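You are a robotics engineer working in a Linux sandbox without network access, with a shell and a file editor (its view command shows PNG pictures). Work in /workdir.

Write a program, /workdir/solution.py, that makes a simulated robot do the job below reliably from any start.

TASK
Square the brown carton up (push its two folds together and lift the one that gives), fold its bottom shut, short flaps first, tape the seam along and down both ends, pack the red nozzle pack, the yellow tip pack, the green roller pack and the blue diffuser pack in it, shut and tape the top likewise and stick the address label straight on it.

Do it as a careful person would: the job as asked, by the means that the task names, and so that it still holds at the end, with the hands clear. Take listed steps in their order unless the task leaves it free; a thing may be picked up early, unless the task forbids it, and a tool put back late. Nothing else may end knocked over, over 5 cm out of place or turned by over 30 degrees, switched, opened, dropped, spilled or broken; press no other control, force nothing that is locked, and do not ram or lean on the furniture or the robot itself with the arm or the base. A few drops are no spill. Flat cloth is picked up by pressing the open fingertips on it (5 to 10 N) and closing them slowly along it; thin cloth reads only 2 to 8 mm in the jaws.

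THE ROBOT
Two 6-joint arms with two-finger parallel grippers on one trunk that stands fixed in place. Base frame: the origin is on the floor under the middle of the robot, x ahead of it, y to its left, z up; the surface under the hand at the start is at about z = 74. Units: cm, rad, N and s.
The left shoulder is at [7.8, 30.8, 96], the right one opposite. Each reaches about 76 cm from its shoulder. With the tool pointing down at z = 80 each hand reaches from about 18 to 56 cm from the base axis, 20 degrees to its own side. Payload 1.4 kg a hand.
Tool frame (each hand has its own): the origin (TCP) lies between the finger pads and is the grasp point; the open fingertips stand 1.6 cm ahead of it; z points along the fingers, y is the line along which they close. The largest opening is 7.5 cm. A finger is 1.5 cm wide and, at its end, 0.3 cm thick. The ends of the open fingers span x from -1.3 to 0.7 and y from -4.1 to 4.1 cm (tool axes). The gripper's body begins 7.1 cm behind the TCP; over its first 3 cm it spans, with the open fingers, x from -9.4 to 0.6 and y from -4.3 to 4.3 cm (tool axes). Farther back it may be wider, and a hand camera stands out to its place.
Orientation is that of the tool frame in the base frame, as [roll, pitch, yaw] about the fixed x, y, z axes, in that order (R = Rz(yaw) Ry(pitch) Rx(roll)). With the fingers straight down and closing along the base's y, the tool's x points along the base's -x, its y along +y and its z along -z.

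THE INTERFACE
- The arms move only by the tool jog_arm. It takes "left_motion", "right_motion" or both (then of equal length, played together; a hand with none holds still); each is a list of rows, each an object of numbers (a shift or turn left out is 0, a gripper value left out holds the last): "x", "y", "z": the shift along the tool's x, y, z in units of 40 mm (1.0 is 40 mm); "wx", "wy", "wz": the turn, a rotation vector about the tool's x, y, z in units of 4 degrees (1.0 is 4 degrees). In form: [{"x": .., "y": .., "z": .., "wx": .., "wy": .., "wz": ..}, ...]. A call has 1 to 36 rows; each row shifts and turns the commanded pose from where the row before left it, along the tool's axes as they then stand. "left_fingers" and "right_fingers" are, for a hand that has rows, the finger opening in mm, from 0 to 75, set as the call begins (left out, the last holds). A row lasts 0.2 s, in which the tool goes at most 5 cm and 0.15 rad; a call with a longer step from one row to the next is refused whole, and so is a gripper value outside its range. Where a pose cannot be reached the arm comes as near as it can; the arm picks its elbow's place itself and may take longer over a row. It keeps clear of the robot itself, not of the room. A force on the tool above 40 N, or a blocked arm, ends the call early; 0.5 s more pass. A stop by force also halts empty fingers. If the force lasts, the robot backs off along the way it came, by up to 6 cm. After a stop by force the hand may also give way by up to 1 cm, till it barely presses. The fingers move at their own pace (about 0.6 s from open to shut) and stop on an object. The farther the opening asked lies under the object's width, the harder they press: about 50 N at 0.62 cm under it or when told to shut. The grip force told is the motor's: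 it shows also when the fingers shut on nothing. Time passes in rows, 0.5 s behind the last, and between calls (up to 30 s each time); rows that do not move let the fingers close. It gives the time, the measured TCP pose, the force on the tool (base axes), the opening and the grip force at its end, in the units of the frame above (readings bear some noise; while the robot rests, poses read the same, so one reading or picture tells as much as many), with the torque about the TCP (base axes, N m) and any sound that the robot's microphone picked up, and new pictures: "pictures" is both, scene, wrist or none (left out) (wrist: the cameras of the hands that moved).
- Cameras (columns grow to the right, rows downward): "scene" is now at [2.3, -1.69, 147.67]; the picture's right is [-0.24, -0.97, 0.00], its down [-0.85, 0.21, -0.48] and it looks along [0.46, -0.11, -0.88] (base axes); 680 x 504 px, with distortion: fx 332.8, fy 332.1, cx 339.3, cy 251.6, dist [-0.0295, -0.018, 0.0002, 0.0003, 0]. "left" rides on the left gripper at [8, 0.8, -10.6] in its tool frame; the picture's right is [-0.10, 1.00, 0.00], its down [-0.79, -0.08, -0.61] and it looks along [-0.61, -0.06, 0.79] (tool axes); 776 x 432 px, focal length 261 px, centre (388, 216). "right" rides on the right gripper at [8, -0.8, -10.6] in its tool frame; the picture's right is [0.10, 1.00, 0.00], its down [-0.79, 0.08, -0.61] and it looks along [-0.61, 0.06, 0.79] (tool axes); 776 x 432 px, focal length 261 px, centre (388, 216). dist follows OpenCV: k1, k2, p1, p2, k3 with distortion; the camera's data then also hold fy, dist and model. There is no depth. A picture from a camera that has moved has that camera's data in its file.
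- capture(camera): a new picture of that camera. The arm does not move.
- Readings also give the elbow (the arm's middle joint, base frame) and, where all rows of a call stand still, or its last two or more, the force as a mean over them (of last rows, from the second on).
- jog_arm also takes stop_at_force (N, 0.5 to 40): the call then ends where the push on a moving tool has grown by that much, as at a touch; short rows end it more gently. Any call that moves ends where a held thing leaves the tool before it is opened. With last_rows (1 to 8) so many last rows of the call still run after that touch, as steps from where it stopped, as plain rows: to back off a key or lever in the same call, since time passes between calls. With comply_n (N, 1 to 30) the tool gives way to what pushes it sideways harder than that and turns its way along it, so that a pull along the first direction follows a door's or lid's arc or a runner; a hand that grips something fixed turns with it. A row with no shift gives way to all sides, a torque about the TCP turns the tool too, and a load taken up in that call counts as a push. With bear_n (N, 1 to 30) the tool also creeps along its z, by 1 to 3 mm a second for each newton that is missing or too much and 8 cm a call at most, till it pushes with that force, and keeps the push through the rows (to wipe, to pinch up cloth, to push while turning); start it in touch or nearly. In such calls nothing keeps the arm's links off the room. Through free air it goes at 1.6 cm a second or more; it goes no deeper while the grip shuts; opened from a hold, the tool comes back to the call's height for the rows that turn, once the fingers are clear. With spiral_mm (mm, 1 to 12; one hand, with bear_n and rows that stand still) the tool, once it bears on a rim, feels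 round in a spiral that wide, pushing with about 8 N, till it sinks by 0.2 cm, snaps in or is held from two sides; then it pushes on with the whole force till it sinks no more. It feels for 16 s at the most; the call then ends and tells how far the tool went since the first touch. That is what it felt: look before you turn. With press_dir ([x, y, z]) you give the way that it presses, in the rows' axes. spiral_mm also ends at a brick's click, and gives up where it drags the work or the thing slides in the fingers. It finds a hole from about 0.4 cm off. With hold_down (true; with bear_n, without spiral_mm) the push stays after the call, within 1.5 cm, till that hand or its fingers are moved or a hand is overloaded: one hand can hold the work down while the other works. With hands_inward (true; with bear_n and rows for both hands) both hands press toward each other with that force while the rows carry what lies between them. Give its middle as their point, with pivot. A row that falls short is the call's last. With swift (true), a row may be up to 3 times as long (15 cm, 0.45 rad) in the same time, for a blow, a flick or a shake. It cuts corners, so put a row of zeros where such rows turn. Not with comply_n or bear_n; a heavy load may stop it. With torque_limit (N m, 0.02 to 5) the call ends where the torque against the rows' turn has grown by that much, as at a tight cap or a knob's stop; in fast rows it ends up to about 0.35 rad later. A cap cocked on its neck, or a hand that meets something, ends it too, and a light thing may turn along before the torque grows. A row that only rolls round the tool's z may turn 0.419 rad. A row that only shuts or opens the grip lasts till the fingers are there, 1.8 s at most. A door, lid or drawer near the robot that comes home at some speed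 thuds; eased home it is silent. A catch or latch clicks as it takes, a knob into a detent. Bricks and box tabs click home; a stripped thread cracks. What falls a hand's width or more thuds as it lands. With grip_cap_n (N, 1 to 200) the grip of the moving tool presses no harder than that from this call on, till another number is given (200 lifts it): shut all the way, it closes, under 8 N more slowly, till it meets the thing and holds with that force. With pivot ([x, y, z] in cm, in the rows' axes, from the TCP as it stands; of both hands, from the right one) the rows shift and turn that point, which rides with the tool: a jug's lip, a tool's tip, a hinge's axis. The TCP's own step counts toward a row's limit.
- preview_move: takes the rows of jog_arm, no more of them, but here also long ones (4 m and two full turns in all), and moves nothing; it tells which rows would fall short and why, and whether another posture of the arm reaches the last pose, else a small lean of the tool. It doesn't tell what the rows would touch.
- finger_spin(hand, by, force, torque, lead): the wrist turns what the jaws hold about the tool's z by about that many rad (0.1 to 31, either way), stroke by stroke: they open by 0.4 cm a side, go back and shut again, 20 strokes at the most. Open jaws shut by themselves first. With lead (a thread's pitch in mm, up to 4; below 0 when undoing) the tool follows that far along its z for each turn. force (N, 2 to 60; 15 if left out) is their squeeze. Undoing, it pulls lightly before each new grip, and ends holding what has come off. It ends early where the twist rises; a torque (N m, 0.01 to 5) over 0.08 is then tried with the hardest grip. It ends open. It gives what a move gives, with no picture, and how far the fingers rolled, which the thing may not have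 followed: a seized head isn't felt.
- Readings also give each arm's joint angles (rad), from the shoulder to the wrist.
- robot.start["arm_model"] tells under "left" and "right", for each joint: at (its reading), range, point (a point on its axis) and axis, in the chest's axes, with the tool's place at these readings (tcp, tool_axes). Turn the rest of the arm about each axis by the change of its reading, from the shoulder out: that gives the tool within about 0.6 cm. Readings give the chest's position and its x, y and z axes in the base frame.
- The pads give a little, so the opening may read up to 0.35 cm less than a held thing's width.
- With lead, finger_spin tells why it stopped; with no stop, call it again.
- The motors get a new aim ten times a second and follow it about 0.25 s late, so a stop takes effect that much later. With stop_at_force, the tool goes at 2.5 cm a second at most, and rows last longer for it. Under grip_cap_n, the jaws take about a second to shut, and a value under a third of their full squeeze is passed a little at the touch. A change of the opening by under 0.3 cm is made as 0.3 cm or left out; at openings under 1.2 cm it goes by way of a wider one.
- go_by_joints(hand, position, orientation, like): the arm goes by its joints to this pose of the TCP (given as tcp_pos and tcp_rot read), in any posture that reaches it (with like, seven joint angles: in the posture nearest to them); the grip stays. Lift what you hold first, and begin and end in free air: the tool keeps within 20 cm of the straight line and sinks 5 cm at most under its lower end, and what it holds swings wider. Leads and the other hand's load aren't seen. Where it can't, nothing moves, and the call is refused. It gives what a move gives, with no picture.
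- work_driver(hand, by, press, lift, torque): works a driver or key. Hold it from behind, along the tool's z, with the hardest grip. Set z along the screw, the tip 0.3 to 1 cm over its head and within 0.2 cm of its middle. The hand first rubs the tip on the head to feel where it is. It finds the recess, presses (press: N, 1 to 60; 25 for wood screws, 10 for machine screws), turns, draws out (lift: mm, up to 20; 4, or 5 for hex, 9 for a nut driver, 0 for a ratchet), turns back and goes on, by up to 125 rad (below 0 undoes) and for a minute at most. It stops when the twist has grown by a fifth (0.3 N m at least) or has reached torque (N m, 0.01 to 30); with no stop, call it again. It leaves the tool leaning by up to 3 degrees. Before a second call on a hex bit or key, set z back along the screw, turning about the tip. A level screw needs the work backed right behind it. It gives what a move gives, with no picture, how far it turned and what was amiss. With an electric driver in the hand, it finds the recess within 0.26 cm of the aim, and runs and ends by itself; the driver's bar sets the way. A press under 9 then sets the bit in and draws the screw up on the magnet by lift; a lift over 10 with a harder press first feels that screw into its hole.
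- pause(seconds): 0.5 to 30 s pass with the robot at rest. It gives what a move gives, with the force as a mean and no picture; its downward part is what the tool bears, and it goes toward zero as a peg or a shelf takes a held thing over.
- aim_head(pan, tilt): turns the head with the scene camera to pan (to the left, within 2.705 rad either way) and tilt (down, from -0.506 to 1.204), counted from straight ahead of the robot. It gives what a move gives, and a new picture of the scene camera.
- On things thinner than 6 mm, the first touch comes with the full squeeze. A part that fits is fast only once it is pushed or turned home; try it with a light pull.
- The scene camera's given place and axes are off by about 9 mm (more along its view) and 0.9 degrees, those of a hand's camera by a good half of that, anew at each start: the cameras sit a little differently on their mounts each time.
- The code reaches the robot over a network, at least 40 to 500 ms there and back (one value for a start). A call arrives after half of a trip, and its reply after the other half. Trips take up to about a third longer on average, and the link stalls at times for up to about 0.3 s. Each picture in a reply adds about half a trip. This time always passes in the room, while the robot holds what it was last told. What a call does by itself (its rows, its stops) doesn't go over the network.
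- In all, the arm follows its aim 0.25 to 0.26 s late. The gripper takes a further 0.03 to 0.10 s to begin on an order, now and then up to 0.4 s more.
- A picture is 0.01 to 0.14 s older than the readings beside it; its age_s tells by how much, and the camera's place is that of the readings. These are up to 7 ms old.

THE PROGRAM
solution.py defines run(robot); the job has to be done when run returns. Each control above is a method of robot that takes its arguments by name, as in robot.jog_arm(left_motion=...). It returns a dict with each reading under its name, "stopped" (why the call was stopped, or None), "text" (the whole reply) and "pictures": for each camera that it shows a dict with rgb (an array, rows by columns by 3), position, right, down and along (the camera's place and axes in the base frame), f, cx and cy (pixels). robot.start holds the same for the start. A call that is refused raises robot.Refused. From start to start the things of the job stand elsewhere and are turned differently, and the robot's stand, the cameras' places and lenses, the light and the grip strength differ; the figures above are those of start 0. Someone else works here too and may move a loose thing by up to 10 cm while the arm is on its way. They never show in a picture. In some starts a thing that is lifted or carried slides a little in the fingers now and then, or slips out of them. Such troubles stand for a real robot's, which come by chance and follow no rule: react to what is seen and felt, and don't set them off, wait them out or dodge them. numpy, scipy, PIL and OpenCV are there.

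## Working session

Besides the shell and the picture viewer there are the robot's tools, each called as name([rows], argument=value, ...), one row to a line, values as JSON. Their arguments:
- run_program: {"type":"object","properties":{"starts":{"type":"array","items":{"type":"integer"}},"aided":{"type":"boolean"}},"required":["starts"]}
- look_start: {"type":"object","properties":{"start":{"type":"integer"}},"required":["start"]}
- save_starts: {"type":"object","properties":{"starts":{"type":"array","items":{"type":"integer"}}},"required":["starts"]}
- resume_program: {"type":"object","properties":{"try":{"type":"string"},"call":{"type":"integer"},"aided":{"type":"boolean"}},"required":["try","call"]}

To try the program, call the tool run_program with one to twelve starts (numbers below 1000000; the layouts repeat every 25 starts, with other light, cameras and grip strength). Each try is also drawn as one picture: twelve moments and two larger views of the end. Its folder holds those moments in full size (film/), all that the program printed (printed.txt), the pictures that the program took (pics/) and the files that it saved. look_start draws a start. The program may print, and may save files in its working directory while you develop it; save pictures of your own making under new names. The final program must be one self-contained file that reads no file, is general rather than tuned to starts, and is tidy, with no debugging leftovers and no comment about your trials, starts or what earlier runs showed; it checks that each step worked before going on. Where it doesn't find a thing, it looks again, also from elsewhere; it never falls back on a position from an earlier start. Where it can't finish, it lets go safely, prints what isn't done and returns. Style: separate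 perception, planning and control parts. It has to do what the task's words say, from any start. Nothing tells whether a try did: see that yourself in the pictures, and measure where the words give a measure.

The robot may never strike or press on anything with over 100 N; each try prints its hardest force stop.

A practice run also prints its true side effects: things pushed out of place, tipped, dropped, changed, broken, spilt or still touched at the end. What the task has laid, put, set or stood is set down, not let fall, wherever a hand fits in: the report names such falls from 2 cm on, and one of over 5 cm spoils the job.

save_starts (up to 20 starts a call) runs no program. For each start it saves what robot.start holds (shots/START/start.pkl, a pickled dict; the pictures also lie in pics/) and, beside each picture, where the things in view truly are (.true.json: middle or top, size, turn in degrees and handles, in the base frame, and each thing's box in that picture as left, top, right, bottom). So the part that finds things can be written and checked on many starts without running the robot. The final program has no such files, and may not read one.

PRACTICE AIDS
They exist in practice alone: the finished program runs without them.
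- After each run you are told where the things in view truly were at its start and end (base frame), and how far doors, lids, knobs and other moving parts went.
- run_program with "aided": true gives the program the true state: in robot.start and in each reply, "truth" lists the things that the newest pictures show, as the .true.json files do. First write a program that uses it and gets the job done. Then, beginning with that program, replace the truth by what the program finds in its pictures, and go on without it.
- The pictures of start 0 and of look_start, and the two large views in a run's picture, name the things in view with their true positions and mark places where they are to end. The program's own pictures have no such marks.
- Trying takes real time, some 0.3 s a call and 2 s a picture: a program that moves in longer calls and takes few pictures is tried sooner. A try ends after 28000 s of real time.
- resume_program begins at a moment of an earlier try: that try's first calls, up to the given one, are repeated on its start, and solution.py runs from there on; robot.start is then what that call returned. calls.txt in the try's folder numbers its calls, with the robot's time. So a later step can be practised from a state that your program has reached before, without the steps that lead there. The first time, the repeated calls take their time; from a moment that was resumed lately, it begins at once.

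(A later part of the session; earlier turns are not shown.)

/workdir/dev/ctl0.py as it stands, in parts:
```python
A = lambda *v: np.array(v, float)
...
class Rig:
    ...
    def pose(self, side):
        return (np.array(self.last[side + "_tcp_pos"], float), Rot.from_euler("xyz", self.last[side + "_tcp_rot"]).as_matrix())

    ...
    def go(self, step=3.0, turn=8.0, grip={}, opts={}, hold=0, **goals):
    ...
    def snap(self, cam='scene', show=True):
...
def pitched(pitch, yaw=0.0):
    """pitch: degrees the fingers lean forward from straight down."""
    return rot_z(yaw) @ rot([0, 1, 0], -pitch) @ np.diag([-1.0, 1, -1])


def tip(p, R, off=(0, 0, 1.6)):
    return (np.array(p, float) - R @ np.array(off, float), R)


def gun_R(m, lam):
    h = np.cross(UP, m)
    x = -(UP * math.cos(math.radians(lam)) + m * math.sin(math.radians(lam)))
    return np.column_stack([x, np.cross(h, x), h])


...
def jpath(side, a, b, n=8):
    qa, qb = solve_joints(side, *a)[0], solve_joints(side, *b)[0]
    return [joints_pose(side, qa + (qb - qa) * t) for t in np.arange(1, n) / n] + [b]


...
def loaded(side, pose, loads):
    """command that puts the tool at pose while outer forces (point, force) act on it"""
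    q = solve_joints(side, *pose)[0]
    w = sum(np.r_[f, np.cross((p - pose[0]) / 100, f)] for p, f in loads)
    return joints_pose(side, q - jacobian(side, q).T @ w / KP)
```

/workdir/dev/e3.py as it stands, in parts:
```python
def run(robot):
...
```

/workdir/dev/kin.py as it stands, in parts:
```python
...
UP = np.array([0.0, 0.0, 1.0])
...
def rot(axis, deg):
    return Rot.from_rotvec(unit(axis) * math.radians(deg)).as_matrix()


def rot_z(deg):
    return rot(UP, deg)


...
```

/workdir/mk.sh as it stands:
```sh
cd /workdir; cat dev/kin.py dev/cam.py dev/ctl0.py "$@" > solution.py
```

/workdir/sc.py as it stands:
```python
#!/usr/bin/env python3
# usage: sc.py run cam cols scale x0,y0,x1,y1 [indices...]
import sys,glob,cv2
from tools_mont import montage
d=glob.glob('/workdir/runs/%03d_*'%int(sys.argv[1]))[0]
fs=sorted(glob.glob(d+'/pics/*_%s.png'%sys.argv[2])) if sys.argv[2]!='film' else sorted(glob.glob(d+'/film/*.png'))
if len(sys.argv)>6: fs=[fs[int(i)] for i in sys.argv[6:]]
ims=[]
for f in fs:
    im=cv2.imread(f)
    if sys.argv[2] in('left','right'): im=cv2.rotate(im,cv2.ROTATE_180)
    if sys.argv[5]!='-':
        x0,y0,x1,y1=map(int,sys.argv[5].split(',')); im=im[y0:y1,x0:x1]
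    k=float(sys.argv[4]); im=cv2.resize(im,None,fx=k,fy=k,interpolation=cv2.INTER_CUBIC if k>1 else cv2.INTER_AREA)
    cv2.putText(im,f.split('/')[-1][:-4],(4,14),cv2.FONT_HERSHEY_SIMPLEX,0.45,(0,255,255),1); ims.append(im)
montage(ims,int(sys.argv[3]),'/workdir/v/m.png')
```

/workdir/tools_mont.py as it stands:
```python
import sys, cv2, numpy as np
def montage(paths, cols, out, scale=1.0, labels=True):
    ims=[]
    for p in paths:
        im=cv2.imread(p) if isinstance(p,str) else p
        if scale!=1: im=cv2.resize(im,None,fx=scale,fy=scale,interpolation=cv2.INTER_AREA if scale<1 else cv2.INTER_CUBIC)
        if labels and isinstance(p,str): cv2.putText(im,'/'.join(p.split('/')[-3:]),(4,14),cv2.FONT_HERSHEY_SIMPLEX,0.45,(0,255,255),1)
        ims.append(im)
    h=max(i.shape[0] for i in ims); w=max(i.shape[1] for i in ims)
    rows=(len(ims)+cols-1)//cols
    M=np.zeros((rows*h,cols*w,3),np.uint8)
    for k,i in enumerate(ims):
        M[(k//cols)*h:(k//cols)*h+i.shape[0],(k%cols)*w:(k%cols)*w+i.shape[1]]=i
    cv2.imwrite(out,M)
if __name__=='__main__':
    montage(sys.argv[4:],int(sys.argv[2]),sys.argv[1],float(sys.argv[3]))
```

resume_program(try="009_start4", call=5, aided=true)

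```text
start 4: the program ran to its end; ended at 52 s after 31 calls; force stops 0; side effects: pk carton left is still touched; pk gun is still touched; picture: runs/010_start4/film.png
truly, at the start (base frame, cm): brown carton middle [41.4, -6.8, 74.2], turned -93.0 degrees; red nozzle pack middle [61.3, -0.6, 75.5], turned 33.0 degrees; brown carton inside top [36.9, -6.6, 81.8], turned -93.0 degrees; yellow tip pack middle [41.9, 13.9, 75.4], turned -52.0 degrees; green roller pack middle [30.9, 11.7, 75.6], turned 7.0 degrees; blue diffuser pack middle [47.0, 24.9, 75.5], turned -159.0 degrees; address label middle [59.0, 13.0, 81.5], turned -90.0 degrees; brown carton back bottom flap middle [31.8, -21.4, 75.1], turned to 0.0 degrees (shut 90.0, open 0.0); brown carton front bottom flap middle [32.5, -6.4, 74.2], turned to 0.0 degrees (shut 90.0, open 0.0); brown carton left bottom flap middle [33.1, -2.9, 74.8], turned to 0.0 degrees (shut 90.0, open 0.0); brown carton back wall middle [40.7, -21.8, 75.1], turned to 178.0 degrees (shut 90.0, open 0.0); brown carton left wall middle [41.6, -3.3, 74.8], turned to 2.0 degrees (shut 90.0, open 0.0); brown carton back top flap middle [49.6, -22.2, 75.1], turned to 0.0 degrees (shut 90.0, open 0.0); brown carton front top flap middle [50.3, -7.2, 74.2], turned to 0.0 degrees (shut 90.0, open 0.0); brown carton left top flap middle [50.0, -3.7, 74.8], turned to 0.0 degrees (shut 90.0, open 0.0); label feeder middle [61.6, 13.0, 77.7], turned -90.0 degrees
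truly, at the end (base frame, cm): brown carton middle [40.8, -5.8, 74.2], turned -92.0 degrees; red nozzle pack middle [61.3, -0.6, 75.5], turned 33.0 degrees; brown carton inside top [36.3, -5.6, 81.8], turned -92.0 degrees; yellow tip pack middle [41.9, 13.9, 75.4], turned -52.0 degrees; green roller pack middle [30.9, 11.7, 75.6], turned 7.0 degrees; address label middle [59.0, 13.0, 81.5], turned -90.0 degrees; brown carton left top flap middle [49.4, -2.5, 74.8], turned to 0.0 degrees (shut 90.0, open 0.0); brown carton left wall middle [40.9, -2.3, 74.8], turned to 2.0 degrees (shut 90.0, open 0.0); brown carton front top flap middle [49.7, -6.0, 74.2], turned to 0.1 degrees (shut 90.0, open 0.0); red tape gun middle [38.3, -7.4, 97.5], turned -23.0 degrees; brown carton left bottom flap middle [32.4, -2.0, 74.8], turned to 0.0 degrees (shut 90.0, open 0.0); brown carton front bottom flap middle [31.9, -5.5, 74.2], turned to 0.0 degrees (shut 90.0, open 0.0); label feeder middle [61.6, 13.0, 77.7], turned -90.0 degrees; brown carton back top flap middle [49.2, -21.0, 75.1], turned to 0.4 degrees (shut 90.0, open 0.0); brown carton back wall middle [40.4, -20.8, 75.1], turned to 178.0 degrees (shut 90.0, open 0.0); brown carton back bottom flap middle [31.5, -20.5, 75.1], turned to 0.0 degrees (shut 90.0, open 0.0)
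truly, parts that move: brown carton back bottom flap turns from 90 (shut) to 0 (open) degrees: 0 at the start, 0 to 0 on the way, 0 at the end; brown carton front bottom flap turns from 90 (shut) to 0 (open) degrees: 0 at the start, 0 to 0 on the way, 0 at the end; brown carton left bottom flap turns from 90 (shut) to 0 (open) degrees: 0 at the start, 0 to 0 on the way, 0 at the end; brown carton back wall turns from 90 (shut) to 0 (open) degrees: 178 at the start, 178 to 178 on the way, 178 at the end; brown carton left wall turns from 90 (shut) to 0 (open) degrees: 2 at the start, 2 to 2 on the way, 2 at the end; brown carton back top flap turns from 90 (shut) to 0 (open) degrees: 0 at the start, 0 to 0.5 on the way, 0.4 at the end; brown carton front top flap turns from 90 (shut) to 0 (open) degrees: 0 at the start, 0 to 0.1 on the way, 0.1 at the end; brown carton left top flap turns from 90 (shut) to 0 (open) degrees: 0 at the start, 0 to 0 on the way, 0 at the end
0, 'batf': 0.4, 'baw': 178.0, 'rw': 2.0, 'babof': 0.0}
     want err [-0.36  0.81 -0.17] [2.3 1.2 1.3] [47.2, -22.9, 91.2] -24.0 95 [[44.8, -20.8, 100.2]]
#14 r [ 42.8 -18.1  93.7] e [1.38 0.02 2.88] [ 1.2 -6.4 -0.7] F [1.1, -0.8, 3.8] g 2.18  
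   #16 ([41.4, -6.8, 74.2], -93.0, 0) {'ltf': 0.0, 'lw': 2.0, 'ftf': 0.1, 'lbof': 0.0, 'fbof': 0.0, 'batf': 0.4, 'baw': 178.0, 'rw': 2.0, 'babof': 0.0}
     want err [-0.44  0.83 -0.19] [2.6 1.4 1.4] [45.6, -20.2, 91.2] -23.0 95 [[43.3, -18.1, 100.2]]
#17 r [ 40.9 -14.8  93.8] e [1.31 0.24 2.76] [ 2.  -5.6 -0.8] F [2.0, 0.5, 3.1] g 2.18  
   #19 ([41.4, -6.8, 74.2], -93.0, 0) {'ltf': 0.0, 'lw': 2.0, 'ftf': 0.1, 'lbof': 0.0, 'fbof': 0.0, 'batf': 0.4, 'baw': 178.0, 'rw': 2.0, 'babof': 0.0}
     want err [-0.39  0.88 -0.14] [2.5 1.5 1.3] [43.6, -16.6, 91.2] -24.0 95 [[41.3, -14.6, 100.2]]
#20 r [ 39.1 -11.4  94.1] e [ 1.65 -0.59  2.55] [ 1.1 -5.8 -3.4] F [2.7, -0.5, 1.4] g 2.18  
   #22 ([41.4, -6.8, 74.2], -93.0, 0) {'ltf': 0.0, 'lw': 2.0, 'ftf': 0.1, 'lbof': 0.0, 'fbof': 0.0, 'batf': 0.4, 'baw': 178.0, 'babof': 0.0, 'rw': 2.0}
     want err [ 0.11 -0.06 -0.09] [ 1.1  0.5 -1.2] [42.2, -14.4, 91.3] -31.0 95 [[39.8, -12.0, 100.2]]
#23 r [ 40.1  -8.5 102.3] e [-0.46 -2.72 -5.39] [-8.   6.9 -4.8] F [-1.3, -2.8, -6.1] g 2.18  
   #25 ([41.2, -6.5, 74.2], -92.0, 0) {'ltf': 0.0, 'lw': 2.0, 'ftf': 0.1, 'lbof': 0.0, 'fbof': 0.0, 'batf': 0.4, 'baw': 178.0, 'babof': 0.0, 'rw': 2.0}
     want err [ 0.07 -0.98 -0.79] [-0.8  0.3 -2.4] [41.0, -13.8, 91.4] -43.0 94 [[38.7, -11.0, 100.2]]
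#26 r [ 39.   -6.7 104.5] e [-0.76 -2.43 -6.61] [-9.7  8.8 -3.5] F [0.1, -1.6, -6.9] g 2.18  
   #28 ([40.8, -5.8, 74.2], -92.0, 0) {'ltf': 0.0, 'lw': 2.0, 'ftf': 0.1, 'lbof': 0.0, 'fbof': 0.0, 'batf': 0.4, 'baw': 178.0, 'rw': 2.0}
     want err [-0.36 -0.68 -1.86] [-1.6  2.5 -1.3] [39.1, -11.4, 92.2] -53.0 91 [[37.2, -8.6, 101.1]]
#29 r [ 37.8  -5.  107.6] e [-0.69 -0.48 -4.4 ] [-5.2  5.9 -0.1] F [0.8, 0.8, -5.8] g 2.18  
   #31 ([40.8, -5.8, 74.2], -92.0, 0) {'ltf': 0.0, 'lw': 2.0, 'ftf': 0.1, 'lbof': 0.0, 'fbof': 0.0, 'batf': 0.4, 'baw': 178.0, 'rw': 2.0}
     want err [-0.46  1.22  0.47] [3.6 0.2 1.9] [38.3, -7.4, 97.5] -24.0 95 [[36.0, -5.4, 106.5]]
.3
right_joint angles: [0.775, -0.323, 0.0, 2.51, -0.431, 1.81, -0.077]
right_elbow: [1.39, -34.49, 121.0]
right joints allow a turn about the tool's z of: [2.094, -1.92]
chest position: [0.01, 0.0, 95.99]
chest axes: [[1.0, 0.0, 0.0], [0.0, 1.0, 0.0], [0.0, 0.0, 1.0]]
head pan, tilt: [0.044, 1.026]
```

```bash
cd /workdir; ls runs/010_start4; head -13 runs/010_start4/printed.txt | cut -c1-130; cat > stack.py <<'EOF'
#!/usr/bin/env python3
import sys,subprocess,cv2,numpy as np
ims=[]
for a in sys.argv[1:]:
    subprocess.run('/workdir/sc.py '+a,shell=True); ims.append(cv2.imread('/workdir/v/m.png'))
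w=max(i.shape[1] for i in ims)
cv2.imwrite('/workdir/v/m.png',np.vstack([np.pad(i,((0,0),(0,w-i.shape[1]),(0,0))) for i in ims]))
EOF
chmod +x stack.py; ./stack.py "10 left 3 1.6 250,60,560,300 -7 -5 -4 -3 -2 -1"  "10 scene 3 1.6 250,100,560,350 -5 -2 -1"
```

```text
calls.txt
film
film.png
log.pkl
pics
printed.txt
solution.py
#2 r [ 48.5 -24.1 109.4] e [-0.75 -0.09 -4.13] [ 1.2  8.7 -0.8] F [3.4, -0.6, -4.4] g 2.18  
#2 l [46.   0.1 86.6] e [ 2.64 -2.09  0.82] [-5.5 -6.9  0.3] F [-4.7, 2.6, -1.1] g 7.51  
   #3 ([41.4, -6.8, 74.2], -93.0, 0) {'ltf': 0.0, 'lw': 2.0, 'ftf': 0.0, 'lbof': 0.0, 'fbof': 0.0, 'batf': 0.0, 'baw': 178.0}
     want err [ 0.2  -0.08  0.51] [ 0.3 -0.8 -0.4] [49.1, -26.6, 99.8] -31.0 96 [[46.6, -24.1, 108.7]]
#4 l [46.   0.1 74.1] e [ 1.01 -0.72  1.66] [-1.5 -2.2  0.3] F [6.2, -4.7, 5.4] g 7.48  
#5 r [ 48.9 -24.1 102.2] e [-1.23 -0.02 -3.82] [ 1.1  8.4 -0.8] F [-0.4, 0.3, -2.5] g 2.18  
   #6 ([41.4, -6.8, 74.2], -93.0, 0) {'ltf': 0.0, 'lw': 2.0, 'ftf': 0.0, 'lbof': 0.0, 'fbof': 0.0, 'batf': 0.0, 'baw': 178.0, 'rw'
     want err [ 0.07 -0.02  0.61] [ 0.2 -1.  -0.4] [49.1, -26.5, 93.0] -30.0 96 [[46.5, -24.0, 101.8]]
#7 r [ 48.2 -24.1  98.5] e [-0.74  0.01 -1.85] [ 1.1  4.4 -0.3] F [-0.2, 0.8, -0.6] g 2.18  
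     want err [-0.09 -0.03 -0.03] [ 0.4  0.3 -0.2] [48.9, -26.4, 91.3] -32.0 95 [[46.5, -24.0, 100.2]]
#9 r [ 46.7 -24.2  94.4] e [0.77 0.13 2.08] [ 0.7 -4.2 -0. ] F [-1.0, 0.5, 5.1] g 2.18  
     want err [-0.15  0.03 -0.2 ] [ 0.4  0.5 -0.3] [48.8, -26.4, 91.3] -32.0 95 [[46.4, -23.9, 100.2]]
#11 r [ 44.2 -20.5  93.6] e [ 1.52 -0.14  2.97] [ 0.2 -7.  -0.7] F [2.0, -1.1, 1.7] g 2.18  
```

View /workdir/v/m.png

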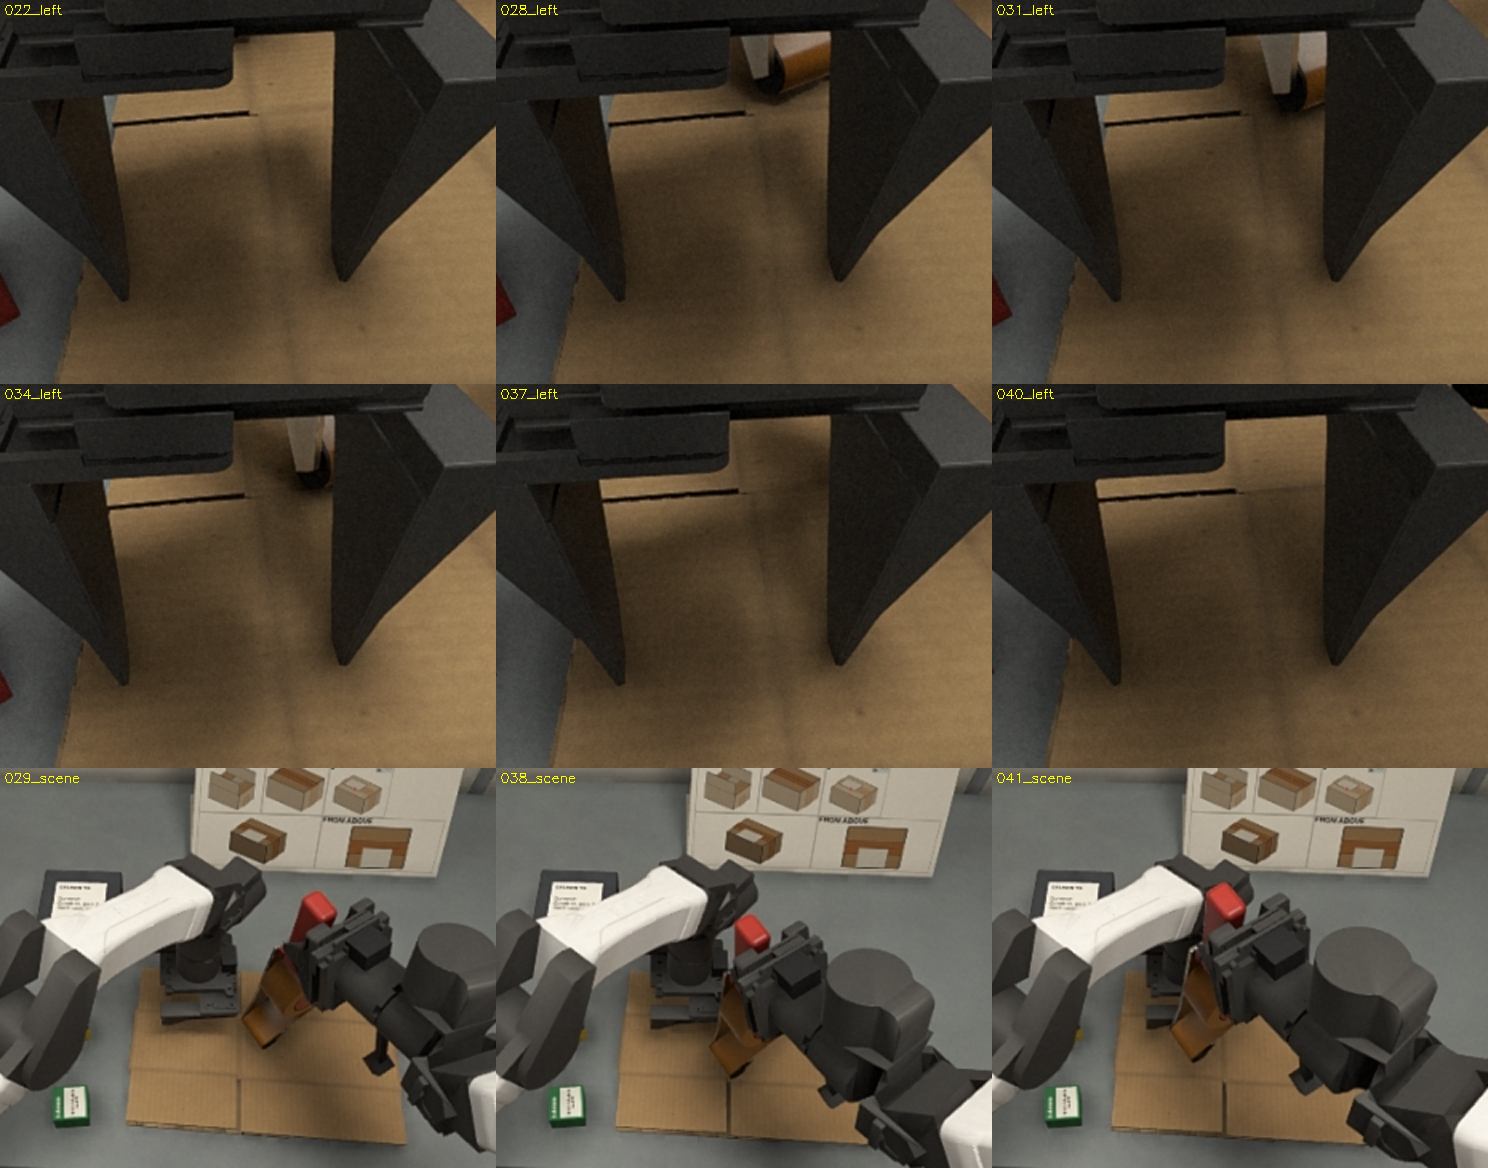

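```bash
cd /workdir && cat > dev/e3.py <<'EOF'
def run(robot):
    r = Rig(robot)
    G0=A(43.9,-53.6,76.9); Rg=rot_z(10)
    P=G0+Rg@A(-5.8,-1.75,-0.8)
    Rt=pitched(-12,180)
    R1=rot_z(28)@Rt
    r.cmd['right']=(P+A(0,0,15),R1)
    m=rot_z(100)@A(1,0,0); c=A(44,-18,75.3)
    def gp(s,z,lam,F=0,T=0):
        R=gun_R(m,lam); o=c+m*s+UP*(z+1.2); pose=(o+R@A(-19.95,3.3,-0.8),rot(m,-5)@R@Rt)
        if pose[1][2,2]>(R@Rt)[2,2]: pose=(pose[0],rot(m,5)@R@Rt)
        r.want=pose
        return loaded('right',pose,[(o+R@A(-12,4,0),A(0,0,-5.0)),(o-UP*1.2,UP*F-m*T)])
    def rep():
        p,R=r.pose('right'); g=r.T['red tape gun']
        print('     want err',(p-r.want[0]).round(2),np.degrees(Rot.from_matrix(R@r.want[1].T).as_rotvec()).round(1),g['centre'],g['yaw'],g['tilt'],g['handles'])
    RL=pitched(48,-80)
    r.go(right=jpath('right',r.cmd['right'],gp(-10,8,10)),left=tip(A(44,1,85),RL),step=2,turn=5); r.snap(); rep()
    r.go(left=tip(A(44,1,72),RL),step=1.5, opts=dict(pictures='wrist'))
    for F,lam in ((6,10),(14,10),(8,-25),(8,35)):
        r.quiet=True
        r.go(right=gp(-10,2,lam),step=1.5)
        r.go(right=gp(-10,0,lam,F),step=1); r.snap('left',False); rep()
        r.quiet=False
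        r.go(right=gp(-4,0,lam,F,0),step=0.7); r.snap('left',False)
        r.go(right=gp(-3,4,lam,0,0),step=0.7); r.snap('left',False); rep()
        if np.linalg.norm(r.pose('right')[0]-r.want[0])>1.5: break
    r.snap()
EOF
./mk.sh dev/e3.py
```

```text
(no output)
```

resume_program(try="009_start4", call=5, aided=true)

```text
start 4: the program ran to its end; ended at 75 s after 33 calls; force stops 0; side effects: pk carton left is still touched; pk gun is still touched; pk tips is still touched; picture: runs/011_start4/film.png
truly, at the start (base frame, cm): brown carton middle [41.4, -6.8, 74.2], turned -93.0 degrees; red nozzle pack middle [61.3, -0.6, 75.5], turned 33.0 degrees; brown carton inside top [36.9, -6.6, 81.8], turned -93.0 degrees; yellow tip pack middle [41.9, 13.9, 75.4], turned -52.0 degrees; green roller pack middle [30.9, 11.7, 75.6], turned 7.0 degrees; blue diffuser pack middle [47.0, 24.9, 75.5], turned -159.0 degrees; address label middle [59.0, 13.0, 81.5], turned -90.0 degrees; brown carton back bottom flap middle [31.8, -21.4, 75.1], turned to 0.0 degrees (shut 90.0, open 0.0); brown carton front bottom flap middle [32.5, -6.4, 74.2], turned to 0.0 degrees (shut 90.0, open 0.0); brown carton left bottom flap middle [33.1, -2.9, 74.8], turned to 0.0 degrees (shut 90.0, open 0.0); brown carton back wall middle [40.7, -21.8, 75.1], turned to 178.0 degrees (shut 90.0, open 0.0); brown carton left wall middle [41.6, -3.3, 74.8], turned to 2.0 degrees (shut 90.0, open 0.0); brown carton back top flap middle [49.6, -22.2, 75.1], turned to 0.0 degrees (shut 90.0, open 0.0); brown carton front top flap middle [50.3, -7.2, 74.2], turned to 0.0 degrees (shut 90.0, open 0.0); brown carton left top flap middle [50.0, -3.7, 74.8], turned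 to 0.0 degrees (shut 90.0, open 0.0); label feeder middle [61.6, 13.0, 77.7], turned -90.0 degrees
truly, at the end (base frame, cm): brown carton middle [42.1, -8.0, 74.2], turned -95.0 degrees; red nozzle pack middle [61.3, -0.6, 75.5], turned 33.0 degrees; brown carton inside top [37.6, -7.6, 81.8], turned -95.0 degrees; yellow tip pack middle [42.8, 13.6, 75.4], turned -52.0 degrees; green roller pack middle [30.9, 11.7, 75.6], turned 7.0 degrees; blue diffuser pack middle [47.0, 24.9, 75.5], turned -159.0 degrees; address label middle [59.0, 13.0, 81.5], turned -90.0 degrees; brown carton left wall middle [42.3, -4.5, 74.8], turned to 2.0 degrees (shut 90.0, open 0.0); brown carton left top flap middle [50.8, -5.1, 74.8], turned to 0.2 degrees (shut 90.0, open 0.0); red tape gun middle [44.5, -16.9, 94.8], turned -77.0 degrees; brown carton front top flap middle [50.9, -8.7, 74.2], turned to 0.1 degrees (shut 90.0, open 0.0); brown carton left bottom flap middle [33.9, -3.8, 74.8], turned to 0.0 degrees (shut 90.0, open 0.0); brown carton front bottom flap middle [33.2, -7.2, 74.2], turned to 0.0 degrees (shut 90.0, open 0.0); label feeder middle [61.6, 13.0, 77.7], turned -90.0 degrees; brown carton back wall middle [40.8, -22.9, 75.1], turned to 178.0 degrees (shut 90.0, open 0.0); brown carton back top flap middle [49.7, -23.6, 75.1], turned to 0.4 degrees (shut 90.0, open 0.0)
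truly, parts that move: brown carton back bottom flap turns from 90 (shut) to 0 (open) degrees: 0 at the start, 0 to 0 on the way, 0 at the end; brown carton front bottom flap turns from 90 (shut) to 0 (open) degrees: 0 at the start, 0 to 0 on the way, 0 at the end; brown carton left bottom flap turns from 90 (shut) to 0 (open) degrees: 0 at the start, 0 to 0 on the way, 0 at the end; brown carton back wall turns from 90 (shut) to 0 (open) degrees: 178 at the start, 178 to 178 on the way, 178 at the end; brown carton left wall turns from 90 (shut) to 0 (open) degrees: 2 at the start, 2 to 2 on the way, 2 at the end; brown carton back top flap turns from 90 (shut) to 0 (open) degrees: 0 at the start, 0 to 0.4 on the way, 0.4 at the end; brown carton front top flap turns from 90 (shut) to 0 (open) degrees: 0 at the start, 0 to 0.1 on the way, 0.1 at the end; brown carton left top flap turns from 90 (shut) to 0 (open) degrees: 0 at the start, 0 to 0.2 on the way, 0.2 at the end
#2 r [ 47.6 -27.5 109.4] e [-1.02  0.04 -4.19] [0.5 8.1 0. ] F [-0.9, -0.6, -6.5] g 2.18  
#2 l [43.8  2.2 86.1] e [0.08 0.06 0.16] [ 0.  -0.4  0.3] F [-1.9, 0.0, 0.7] g 7.51  
   #3 ([41.4, -6.8, 74.2], -93.0, 0) {'lw': 2.0, 'ltf': 0.0, 'ftf': 0.0, 'lbof': 0.0, 'fbof': 0.0, 'baw': 178.0, 'batf': 0.0}
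     want err [ 0.12 -0.    0.5 ] [ 0.2 -1.1  0.1] [46.6, -30.3, 99.8] -74.0 91 [[45.8, -27.0, 108.7]]
#4 l [43.8  2.2 73.1] e [ 2.42 -1.56  4.35] [-4.3 -5.  -0.2] F [-2.6, 2.8, 14.2] g 7.51  
     want err [-0.18  0.17 -0.2 ] [0.3 0.3 0.2] [46.4, -30.1, 91.3] -79.0 90 [[45.8, -26.9, 100.2]]
#8 r [ 45.1 -21.8  95.9] e [ 0.27 -0.14  0.71] [ 0.2 -1.8 -0.3] F [-0.2, -1.1, 0.8] g 2.18  
#10 r [ 46.5 -20.4 105.1] e [-1.24 -0.21 -4.21] [-1.4  7.6  0.3] F [-1.7, -0.8, -5.8] g 2.18  
     want err [0.03 0.01 0.19] [ 0.5 -0.8  0. ] [45.4, -23.3, 95.4] -76.0 90 [[44.6, -20.0, 104.3]]
     want err [-0.34  0.05 -0.45] [0.5 0.8 0.3] [46.4, -30.1, 91.2] -78.0 90 [[45.7, -26.9, 100.1]]
#15 r [ 41.5 -22.6  89.6] e [3.75 0.29 6.62] [  1.5 -15.2  -0.7] F [-0.2, -2.2, 8.4] g 2.18  
#17 r [ 46.5 -20.4 105.1] e [-1.23 -0.23 -4.07] [-1.5  7.4  0.2] F [0.7, -0.2, -3.4] g 2.18  
     want err [ 0.04 -0.01  0.33] [ 0.4 -1.  -0. ] [45.4, -23.3, 95.6] -75.0 91 [[44.6, -20.1, 104.5]]
     want err [-0.09 -0.35  0.01] [-1.5 -0.4 -0.2] [47.8, -38.7, 87.4] 99.0 90 [[48.1, -40.8, 96.7]]
#22 r [ 47.2 -33.7  92. ] e [0.47 0.15 1.3 ] [ 2.9 -2.   0.1] F [1.3, -1.6, 4.8] g 2.18  
#24 r [ 48.4 -32.  100.7] e [-1.07 -0.02 -3.43] [ 0.9  6.3 -0.4] F [-0.6, 0.9, -5.4] g 2.18  
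     want err [0.05 0.   0.1 ] [ 0.3 -0.7  0.3] [46.6, -31.3, 91.3] 99.0 90 [[46.9, -33.7, 100.6]]
     want err [-0.09  0.06 -0.01] [ 1.3 -0.   0. ] [45.7, -23.6, 91.0] -77.0 89 [[44.2, -17.1, 97.7]]
#29 r [ 43.4 -13.1  93.2] e [ 0.37 -0.57  1.36] [-1.4 -2.8 -0.6] F [-0.3, -1.6, 2.7] g 2.18  
#31 r [ 44.6 -12.1 101.8] e [-0.87 -0.13 -3.13] [-1.7  4.8  0.9] F [0.8, -0.4, -5.2] g 2.18  
     want err [-0.09 -0.   -0.02] [ 0.2 -0.4 -0. ] [44.5, -16.9, 94.8] -77.0 89 [[42.9, -10.3, 101.4]]
   #33 ([42.1, -8.0, 74.2], -95.0, 0) {'lw': 2.0, 'ltf': 0.2, 'ftf': 0.1, 'lbof': 0.0, 'fbof': 0.0, 'baw': 178.0, 'batf': 0.4}
```

```bash
cd /workdir; ls; ls dev runs; cat dev/ctl0.py; cat dev/kin.py; cat dev/cam.py
```

```text
dev
mk.sh
pics
runs
sc.py
shots
solution.py
stack.py
start0
tools_mont.py
v
dev:
cam.py
ctl0.py
e1.py
e2.py
e3.py
kin.py
off.py
reach1.py

runs:
003_start1
004_start4
005_start4
006_start4
007_start4
008_start4
009_start4
010_start4
011_start4
A = lambda *v: np.array(v, float)
np.set_printoptions(precision=2, suppress=True, linewidth=170)


class Rig:
    def __init__(self, robot):
        self.robot = robot
        self.last = robot.start
        self.cmd = {s: self.pose(s) for s in MIRROR}
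        self.quiet = False
        self.T = {}
        self.n = 0
        self.log = []

    def pose(self, side):
        return (np.array(self.last[side + "_tcp_pos"], float), Rot.from_euler("xyz", self.last[side + "_tcp_rot"]).as_matrix())

    def rows(self, start, poses):
        p, R = start
        out = []
        for q, Q in poses:
            d = R.T @ (q - p) / 4.0
            w = np.degrees(Rot.from_matrix(R.T @ Q).as_rotvec()) / 4.0
            out.append(dict(zip(("x", "y", "z", "wx", "wy", "wz"), map(float, np.r_[d, w]))))
            p, R = q, Q
        return out

    def line(self, a, b, n):
        w = Rot.from_matrix(a[1].T @ b[1]).as_rotvec()
        return [(a[0] + (b[0] - a[0]) * t, a[1] @ Rot.from_rotvec(w * t).as_matrix()) for t in np.arange(1, n + 1) / n]

    def go(self, step=3.0, turn=8.0, grip={}, opts={}, hold=0, **goals):
        goals = {s: (g if isinstance(g, list) else [g]) for s, g in goals.items()}
        path = {s: [] for s in goals}
        at = {s: self.cmd[s] for s in goals}
        for k in range(max(len(g) for g in goals.values())):
            n = 1
            nxt = {s: g[min(k, len(g) - 1)] for s, g in goals.items()}
            for s, g in nxt.items():
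                n = max(n, int(np.linalg.norm(g[0] - at[s][0]) / step) + 1, int(angle_between(at[s][1], g[1]) / turn) + 1)
            for s, g in nxt.items():
                path[s] += self.line(at[s], g, n)
            at = nxt
        for s in path:
            path[s] += [path[s][-1]] * hold
            ms = [solve_joints(s, *p)[1] for p in path[s]]
            if min(ms) < 0:
                k = int(np.argmin(ms))
                print('!! unreachable', s, k, len(ms), round(min(ms), 2), solve_joints(s, *path[s][k])[0])
        N = len(next(iter(path.values())))
        for i in range(0, N, 36):
            kw = dict(opts)
            if i + 36 < N:
                kw.pop('pictures', None)
            for s in path:
                kw[s + "_motion"] = self.rows(self.cmd[s], path[s][i:i + 36])
                self.cmd[s] = path[s][i:i + 36][-1]
            for s, v in grip.items():
                kw[s + "_fingers"] = v
            self.last = self.robot.jog_arm(**kw)
            self.n += 1
            self.log.append((self.n, dict(self.cmd), {k: v for k, v in self.last.items() if k not in ('pictures', 'text')}))
            import pickle
            pickle.dump(self.log, open('log.pkl', 'wb'))
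            if self.last['stopped']:
                break
        for s in goals:
            self.report(s)
            if self.last['stopped'] or 'bear_n' in opts or 'comply_n' in opts:
                self.cmd[s] = self.pose(s)
        self.note(self.last)
        return self.last

    def report(self, s):
        p, R = self.pose(s)
        if not self.quiet:
            print('#%d' % self.n, s[0], self.cmd[s][0].round(1), 'e', (p - self.cmd[s][0]).round(2), np.degrees(Rot.from_matrix(R @ self.cmd[s][1].T).as_rotvec()).round(1), 'F', self.last[s + '_contact_force'], 'g', self.last[s + '_finger_gap'], self.last['stopped'] or '', self.last.get('sound', ''))

    def note(self, x):
        if x.get('truth'):
            self.T.update({t['name'].replace('brown carton ', ''): t for t in x['truth']})
            self.fresh = [t['name'].replace('brown carton ', '') for t in x['truth']]

    def snap(self, cam='scene', show=True):
        x = self.robot.capture(camera=cam)
        self.n += 1
        self.note(x)
        if show and x.get('truth'):
            c = self.T.get('brown carton')
            print('   #%d' % self.n, c and (c['centre'], c['yaw'], c['tilt']), {''.join(w[0] if w not in ('back', 'bottom') else w[:2] for w in k.split()): self.T[k]['now'] for k in self.fresh if 'now' in self.T[k]})
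        return x

    def shift(self, side, d):
        return (self.cmd[side][0] + np.array(d, float), self.cmd[side][1])


def pitched(pitch, yaw=0.0):
    """pitch: degrees the fingers lean forward from straight down."""
    return rot_z(yaw) @ rot([0, 1, 0], -pitch) @ np.diag([-1.0, 1, -1])


def tip(p, R, off=(0, 0, 1.6)):
    return (np.array(p, float) - R @ np.array(off, float), R)


def gun_R(m, lam):
    h = np.cross(UP, m)
    x = -(UP * math.cos(math.radians(lam)) + m * math.sin(math.radians(lam)))
    return np.column_stack([x, np.cross(h, x), h])


def joints_pose(side, q):
    m = MIRROR[side]
    pitch = q[1] + q[2] + q[3]
    Rp = rot_z(math.degrees(m * q[0]))
    r = SHOULDER_OUT + UPPER * math.sin(q[1]) + FORE * math.sin(q[1] + q[2] - FORE_BEND) + WRIST * math.sin(pitch)
    h = UPPER * math.cos(q[1]) + FORE * math.cos(q[1] + q[2] - FORE_BEND) + WRIST * math.cos(pitch)
    R = Rp @ Rot.from_euler("YXZ", [pitch, m * (q[4] - math.pi / 2), m * q[5]]).as_matrix()
    w = np.array([6.01, -30.0 * m, SHOULDER_Z]) + Rp @ np.array([r, 0, h])
    return w + HAND * R[:, 2] + CRANK * R[:, 0], R


def jpath(side, a, b, n=8):
    qa, qb = solve_joints(side, *a)[0], solve_joints(side, *b)[0]
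    return [joints_pose(side, qa + (qb - qa) * t) for t in np.arange(1, n) / n] + [b]


CAM_POS = {"left": np.array([8, 0.8, -10.6]), "right": np.array([8, -0.8, -10.6])}


KP = A(80, 80, 80, 10, 10, 10)


def jacobian(side, q):
    p, R = joints_pose(side, q)
    J = np.zeros((6, 6))
    for i in range(6):
        p2, R2 = joints_pose(side, q + np.eye(6)[i] * 1e-5)
        J[:3, i] = (p2 - p) / 1e-3
        J[3:, i] = Rot.from_matrix(R2 @ R.T).as_rotvec() / 1e-5
    return J


def loaded(side, pose, loads):
    """command that puts the tool at pose while outer forces (point, force) act on it"""
    q = solve_joints(side, *pose)[0]
    w = sum(np.r_[f, np.cross((p - pose[0]) / 100, f)] for p, f in loads)
    return joints_pose(side, q - jacobian(side, q).T @ w / KP)
import math
import numpy as np
import cv2
from scipy.spatial.transform import Rotation as Rot

UP = np.array([0.0, 0.0, 1.0])


def unit(v):
    v = np.asarray(v, float)
    return v / np.linalg.norm(v)


def rot(axis, deg):
    return Rot.from_rotvec(unit(axis) * math.radians(deg)).as_matrix()


def rot_z(deg):
    return rot(UP, deg)


def tool_axes(z, x):
    """Tool orientation with the fingers along z and the camera's side towards x."""
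    z = unit(z)
    x = unit(np.asarray(x, float) - z * np.dot(x, z))
    return np.column_stack([x, np.cross(z, x), z])


def angle_between(Ra, Rb):
    return math.degrees(Rot.from_matrix(Ra.T @ Rb).magnitude())


# Link lengths of an arm (cm) and its joint limits (rad).
SHOULDER_Z, SHOULDER_OUT, UPPER, FORE, FORE_BEND, WRIST, HAND, CRANK = 96.02, 2.0, 26.4, 25.225, 0.24, 7.39, 16.64, 4.4
JOINT_LOW = np.array([-2.583, -1.536, 0.035, -1.536, 0.035, -2.059])
JOINT_HIGH = np.array([3.019, 2.059, 3.054, 1.536, 3.107, 2.059])
MIRROR = {"left": -1.0, "right": 1.0}


def solve_joints(side, p, R):
    """Joint angles for a tool pose and how far (rad) the tightest joint stays within its limits."""
    m = MIRROR[side]
    w = np.asarray(p, float) - HAND * R[:, 2] - CRANK * R[:, 0] - np.array([6.01, -30.0 * m, SHOULDER_Z])
    pan = math.atan2(w[1], w[0])
    c, s = math.cos(pan), math.sin(pan)
    L = np.array([[c, s, 0], [-s, c, 0], [0, 0, 1.0]]) @ R
    bend = math.asin(max(-1.0, min(1.0, -L[1, 2])))
    pitch = math.atan2(L[0, 2], L[2, 2])
    if pitch < -1.0:
        pitch += 2 * math.pi
    roll = math.atan2(L[1, 0], L[1, 1])
    r = math.hypot(w[0], w[1]) - SHOULDER_OUT - WRIST * math.sin(pitch)
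    h = w[2] - WRIST * math.cos(pitch)
    d = math.hypot(r, h)
    cos_elbow = (d * d - UPPER ** 2 - FORE ** 2) / (2 * UPPER * FORE)
    elbow = math.acos(max(-1.0, min(1.0, cos_elbow)))
    lift = math.atan2(r, h) - math.atan2(FORE * math.sin(elbow), UPPER + FORE * math.cos(elbow))
    q = np.array([m * pan, lift, elbow + FORE_BEND, pitch - lift - elbow - FORE_BEND, math.pi / 2 + m * bend, m * roll])
    margin = min((q - JOINT_LOW).min(), (JOINT_HIGH - q).min(), (UPPER + FORE - d) / 12.0)
    return q, margin
class View:
    """One picture with its camera model."""

    def __init__(self, pic):
        self.rgb = np.asarray(pic["rgb"]) if "rgb" in pic else None
        self.pos = np.array(pic["position"], float)
        axes = np.column_stack([pic["right"], pic["down"], pic["along"]]).astype(float)
        self.R = Rot.from_matrix(axes).as_matrix()
        self.K = np.array([[pic["f"], 0, pic["cx"]], [0, pic.get("fy", pic["f"]), pic["cy"]], [0, 0, 1.0]])
        self.dist = np.array(pic.get("dist", np.zeros(5)), float)

    def project(self, pts):
        c = (np.asarray(pts, float) - self.pos) @ self.R
        z = np.maximum(c[..., 2], 1e-3)
        x, y = c[..., 0] / z, c[..., 1] / z
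        k1, k2, p1, p2, k3 = self.dist
        r2 = np.minimum(x * x + y * y, 2.5)
        g = 1 + r2 * (k1 + r2 * (k2 + r2 * k3))
        xd = x * g + 2 * p1 * x * y + p2 * (r2 + 2 * x * x)
        yd = y * g + p1 * (r2 + 2 * y * y) + 2 * p2 * x * y
        return np.stack([self.K[0, 0] * xd + self.K[0, 2], self.K[1, 1] * yd + self.K[1, 2]], -1)

    def rays(self, px):
        px = np.asarray(px, float)
        n = cv2.undistortPoints(px.reshape(-1, 1, 2), self.K, self.dist).reshape(-1, 2)
        return (np.column_stack([n, np.ones(len(n))]) @ self.R.T).reshape(px.shape[:-1] + (3,))

    def at_height(self, px, z):
        d = self.rays(px)
        return self.pos + d * ((z - self.pos[2]) / d[..., 2])[..., None]
```

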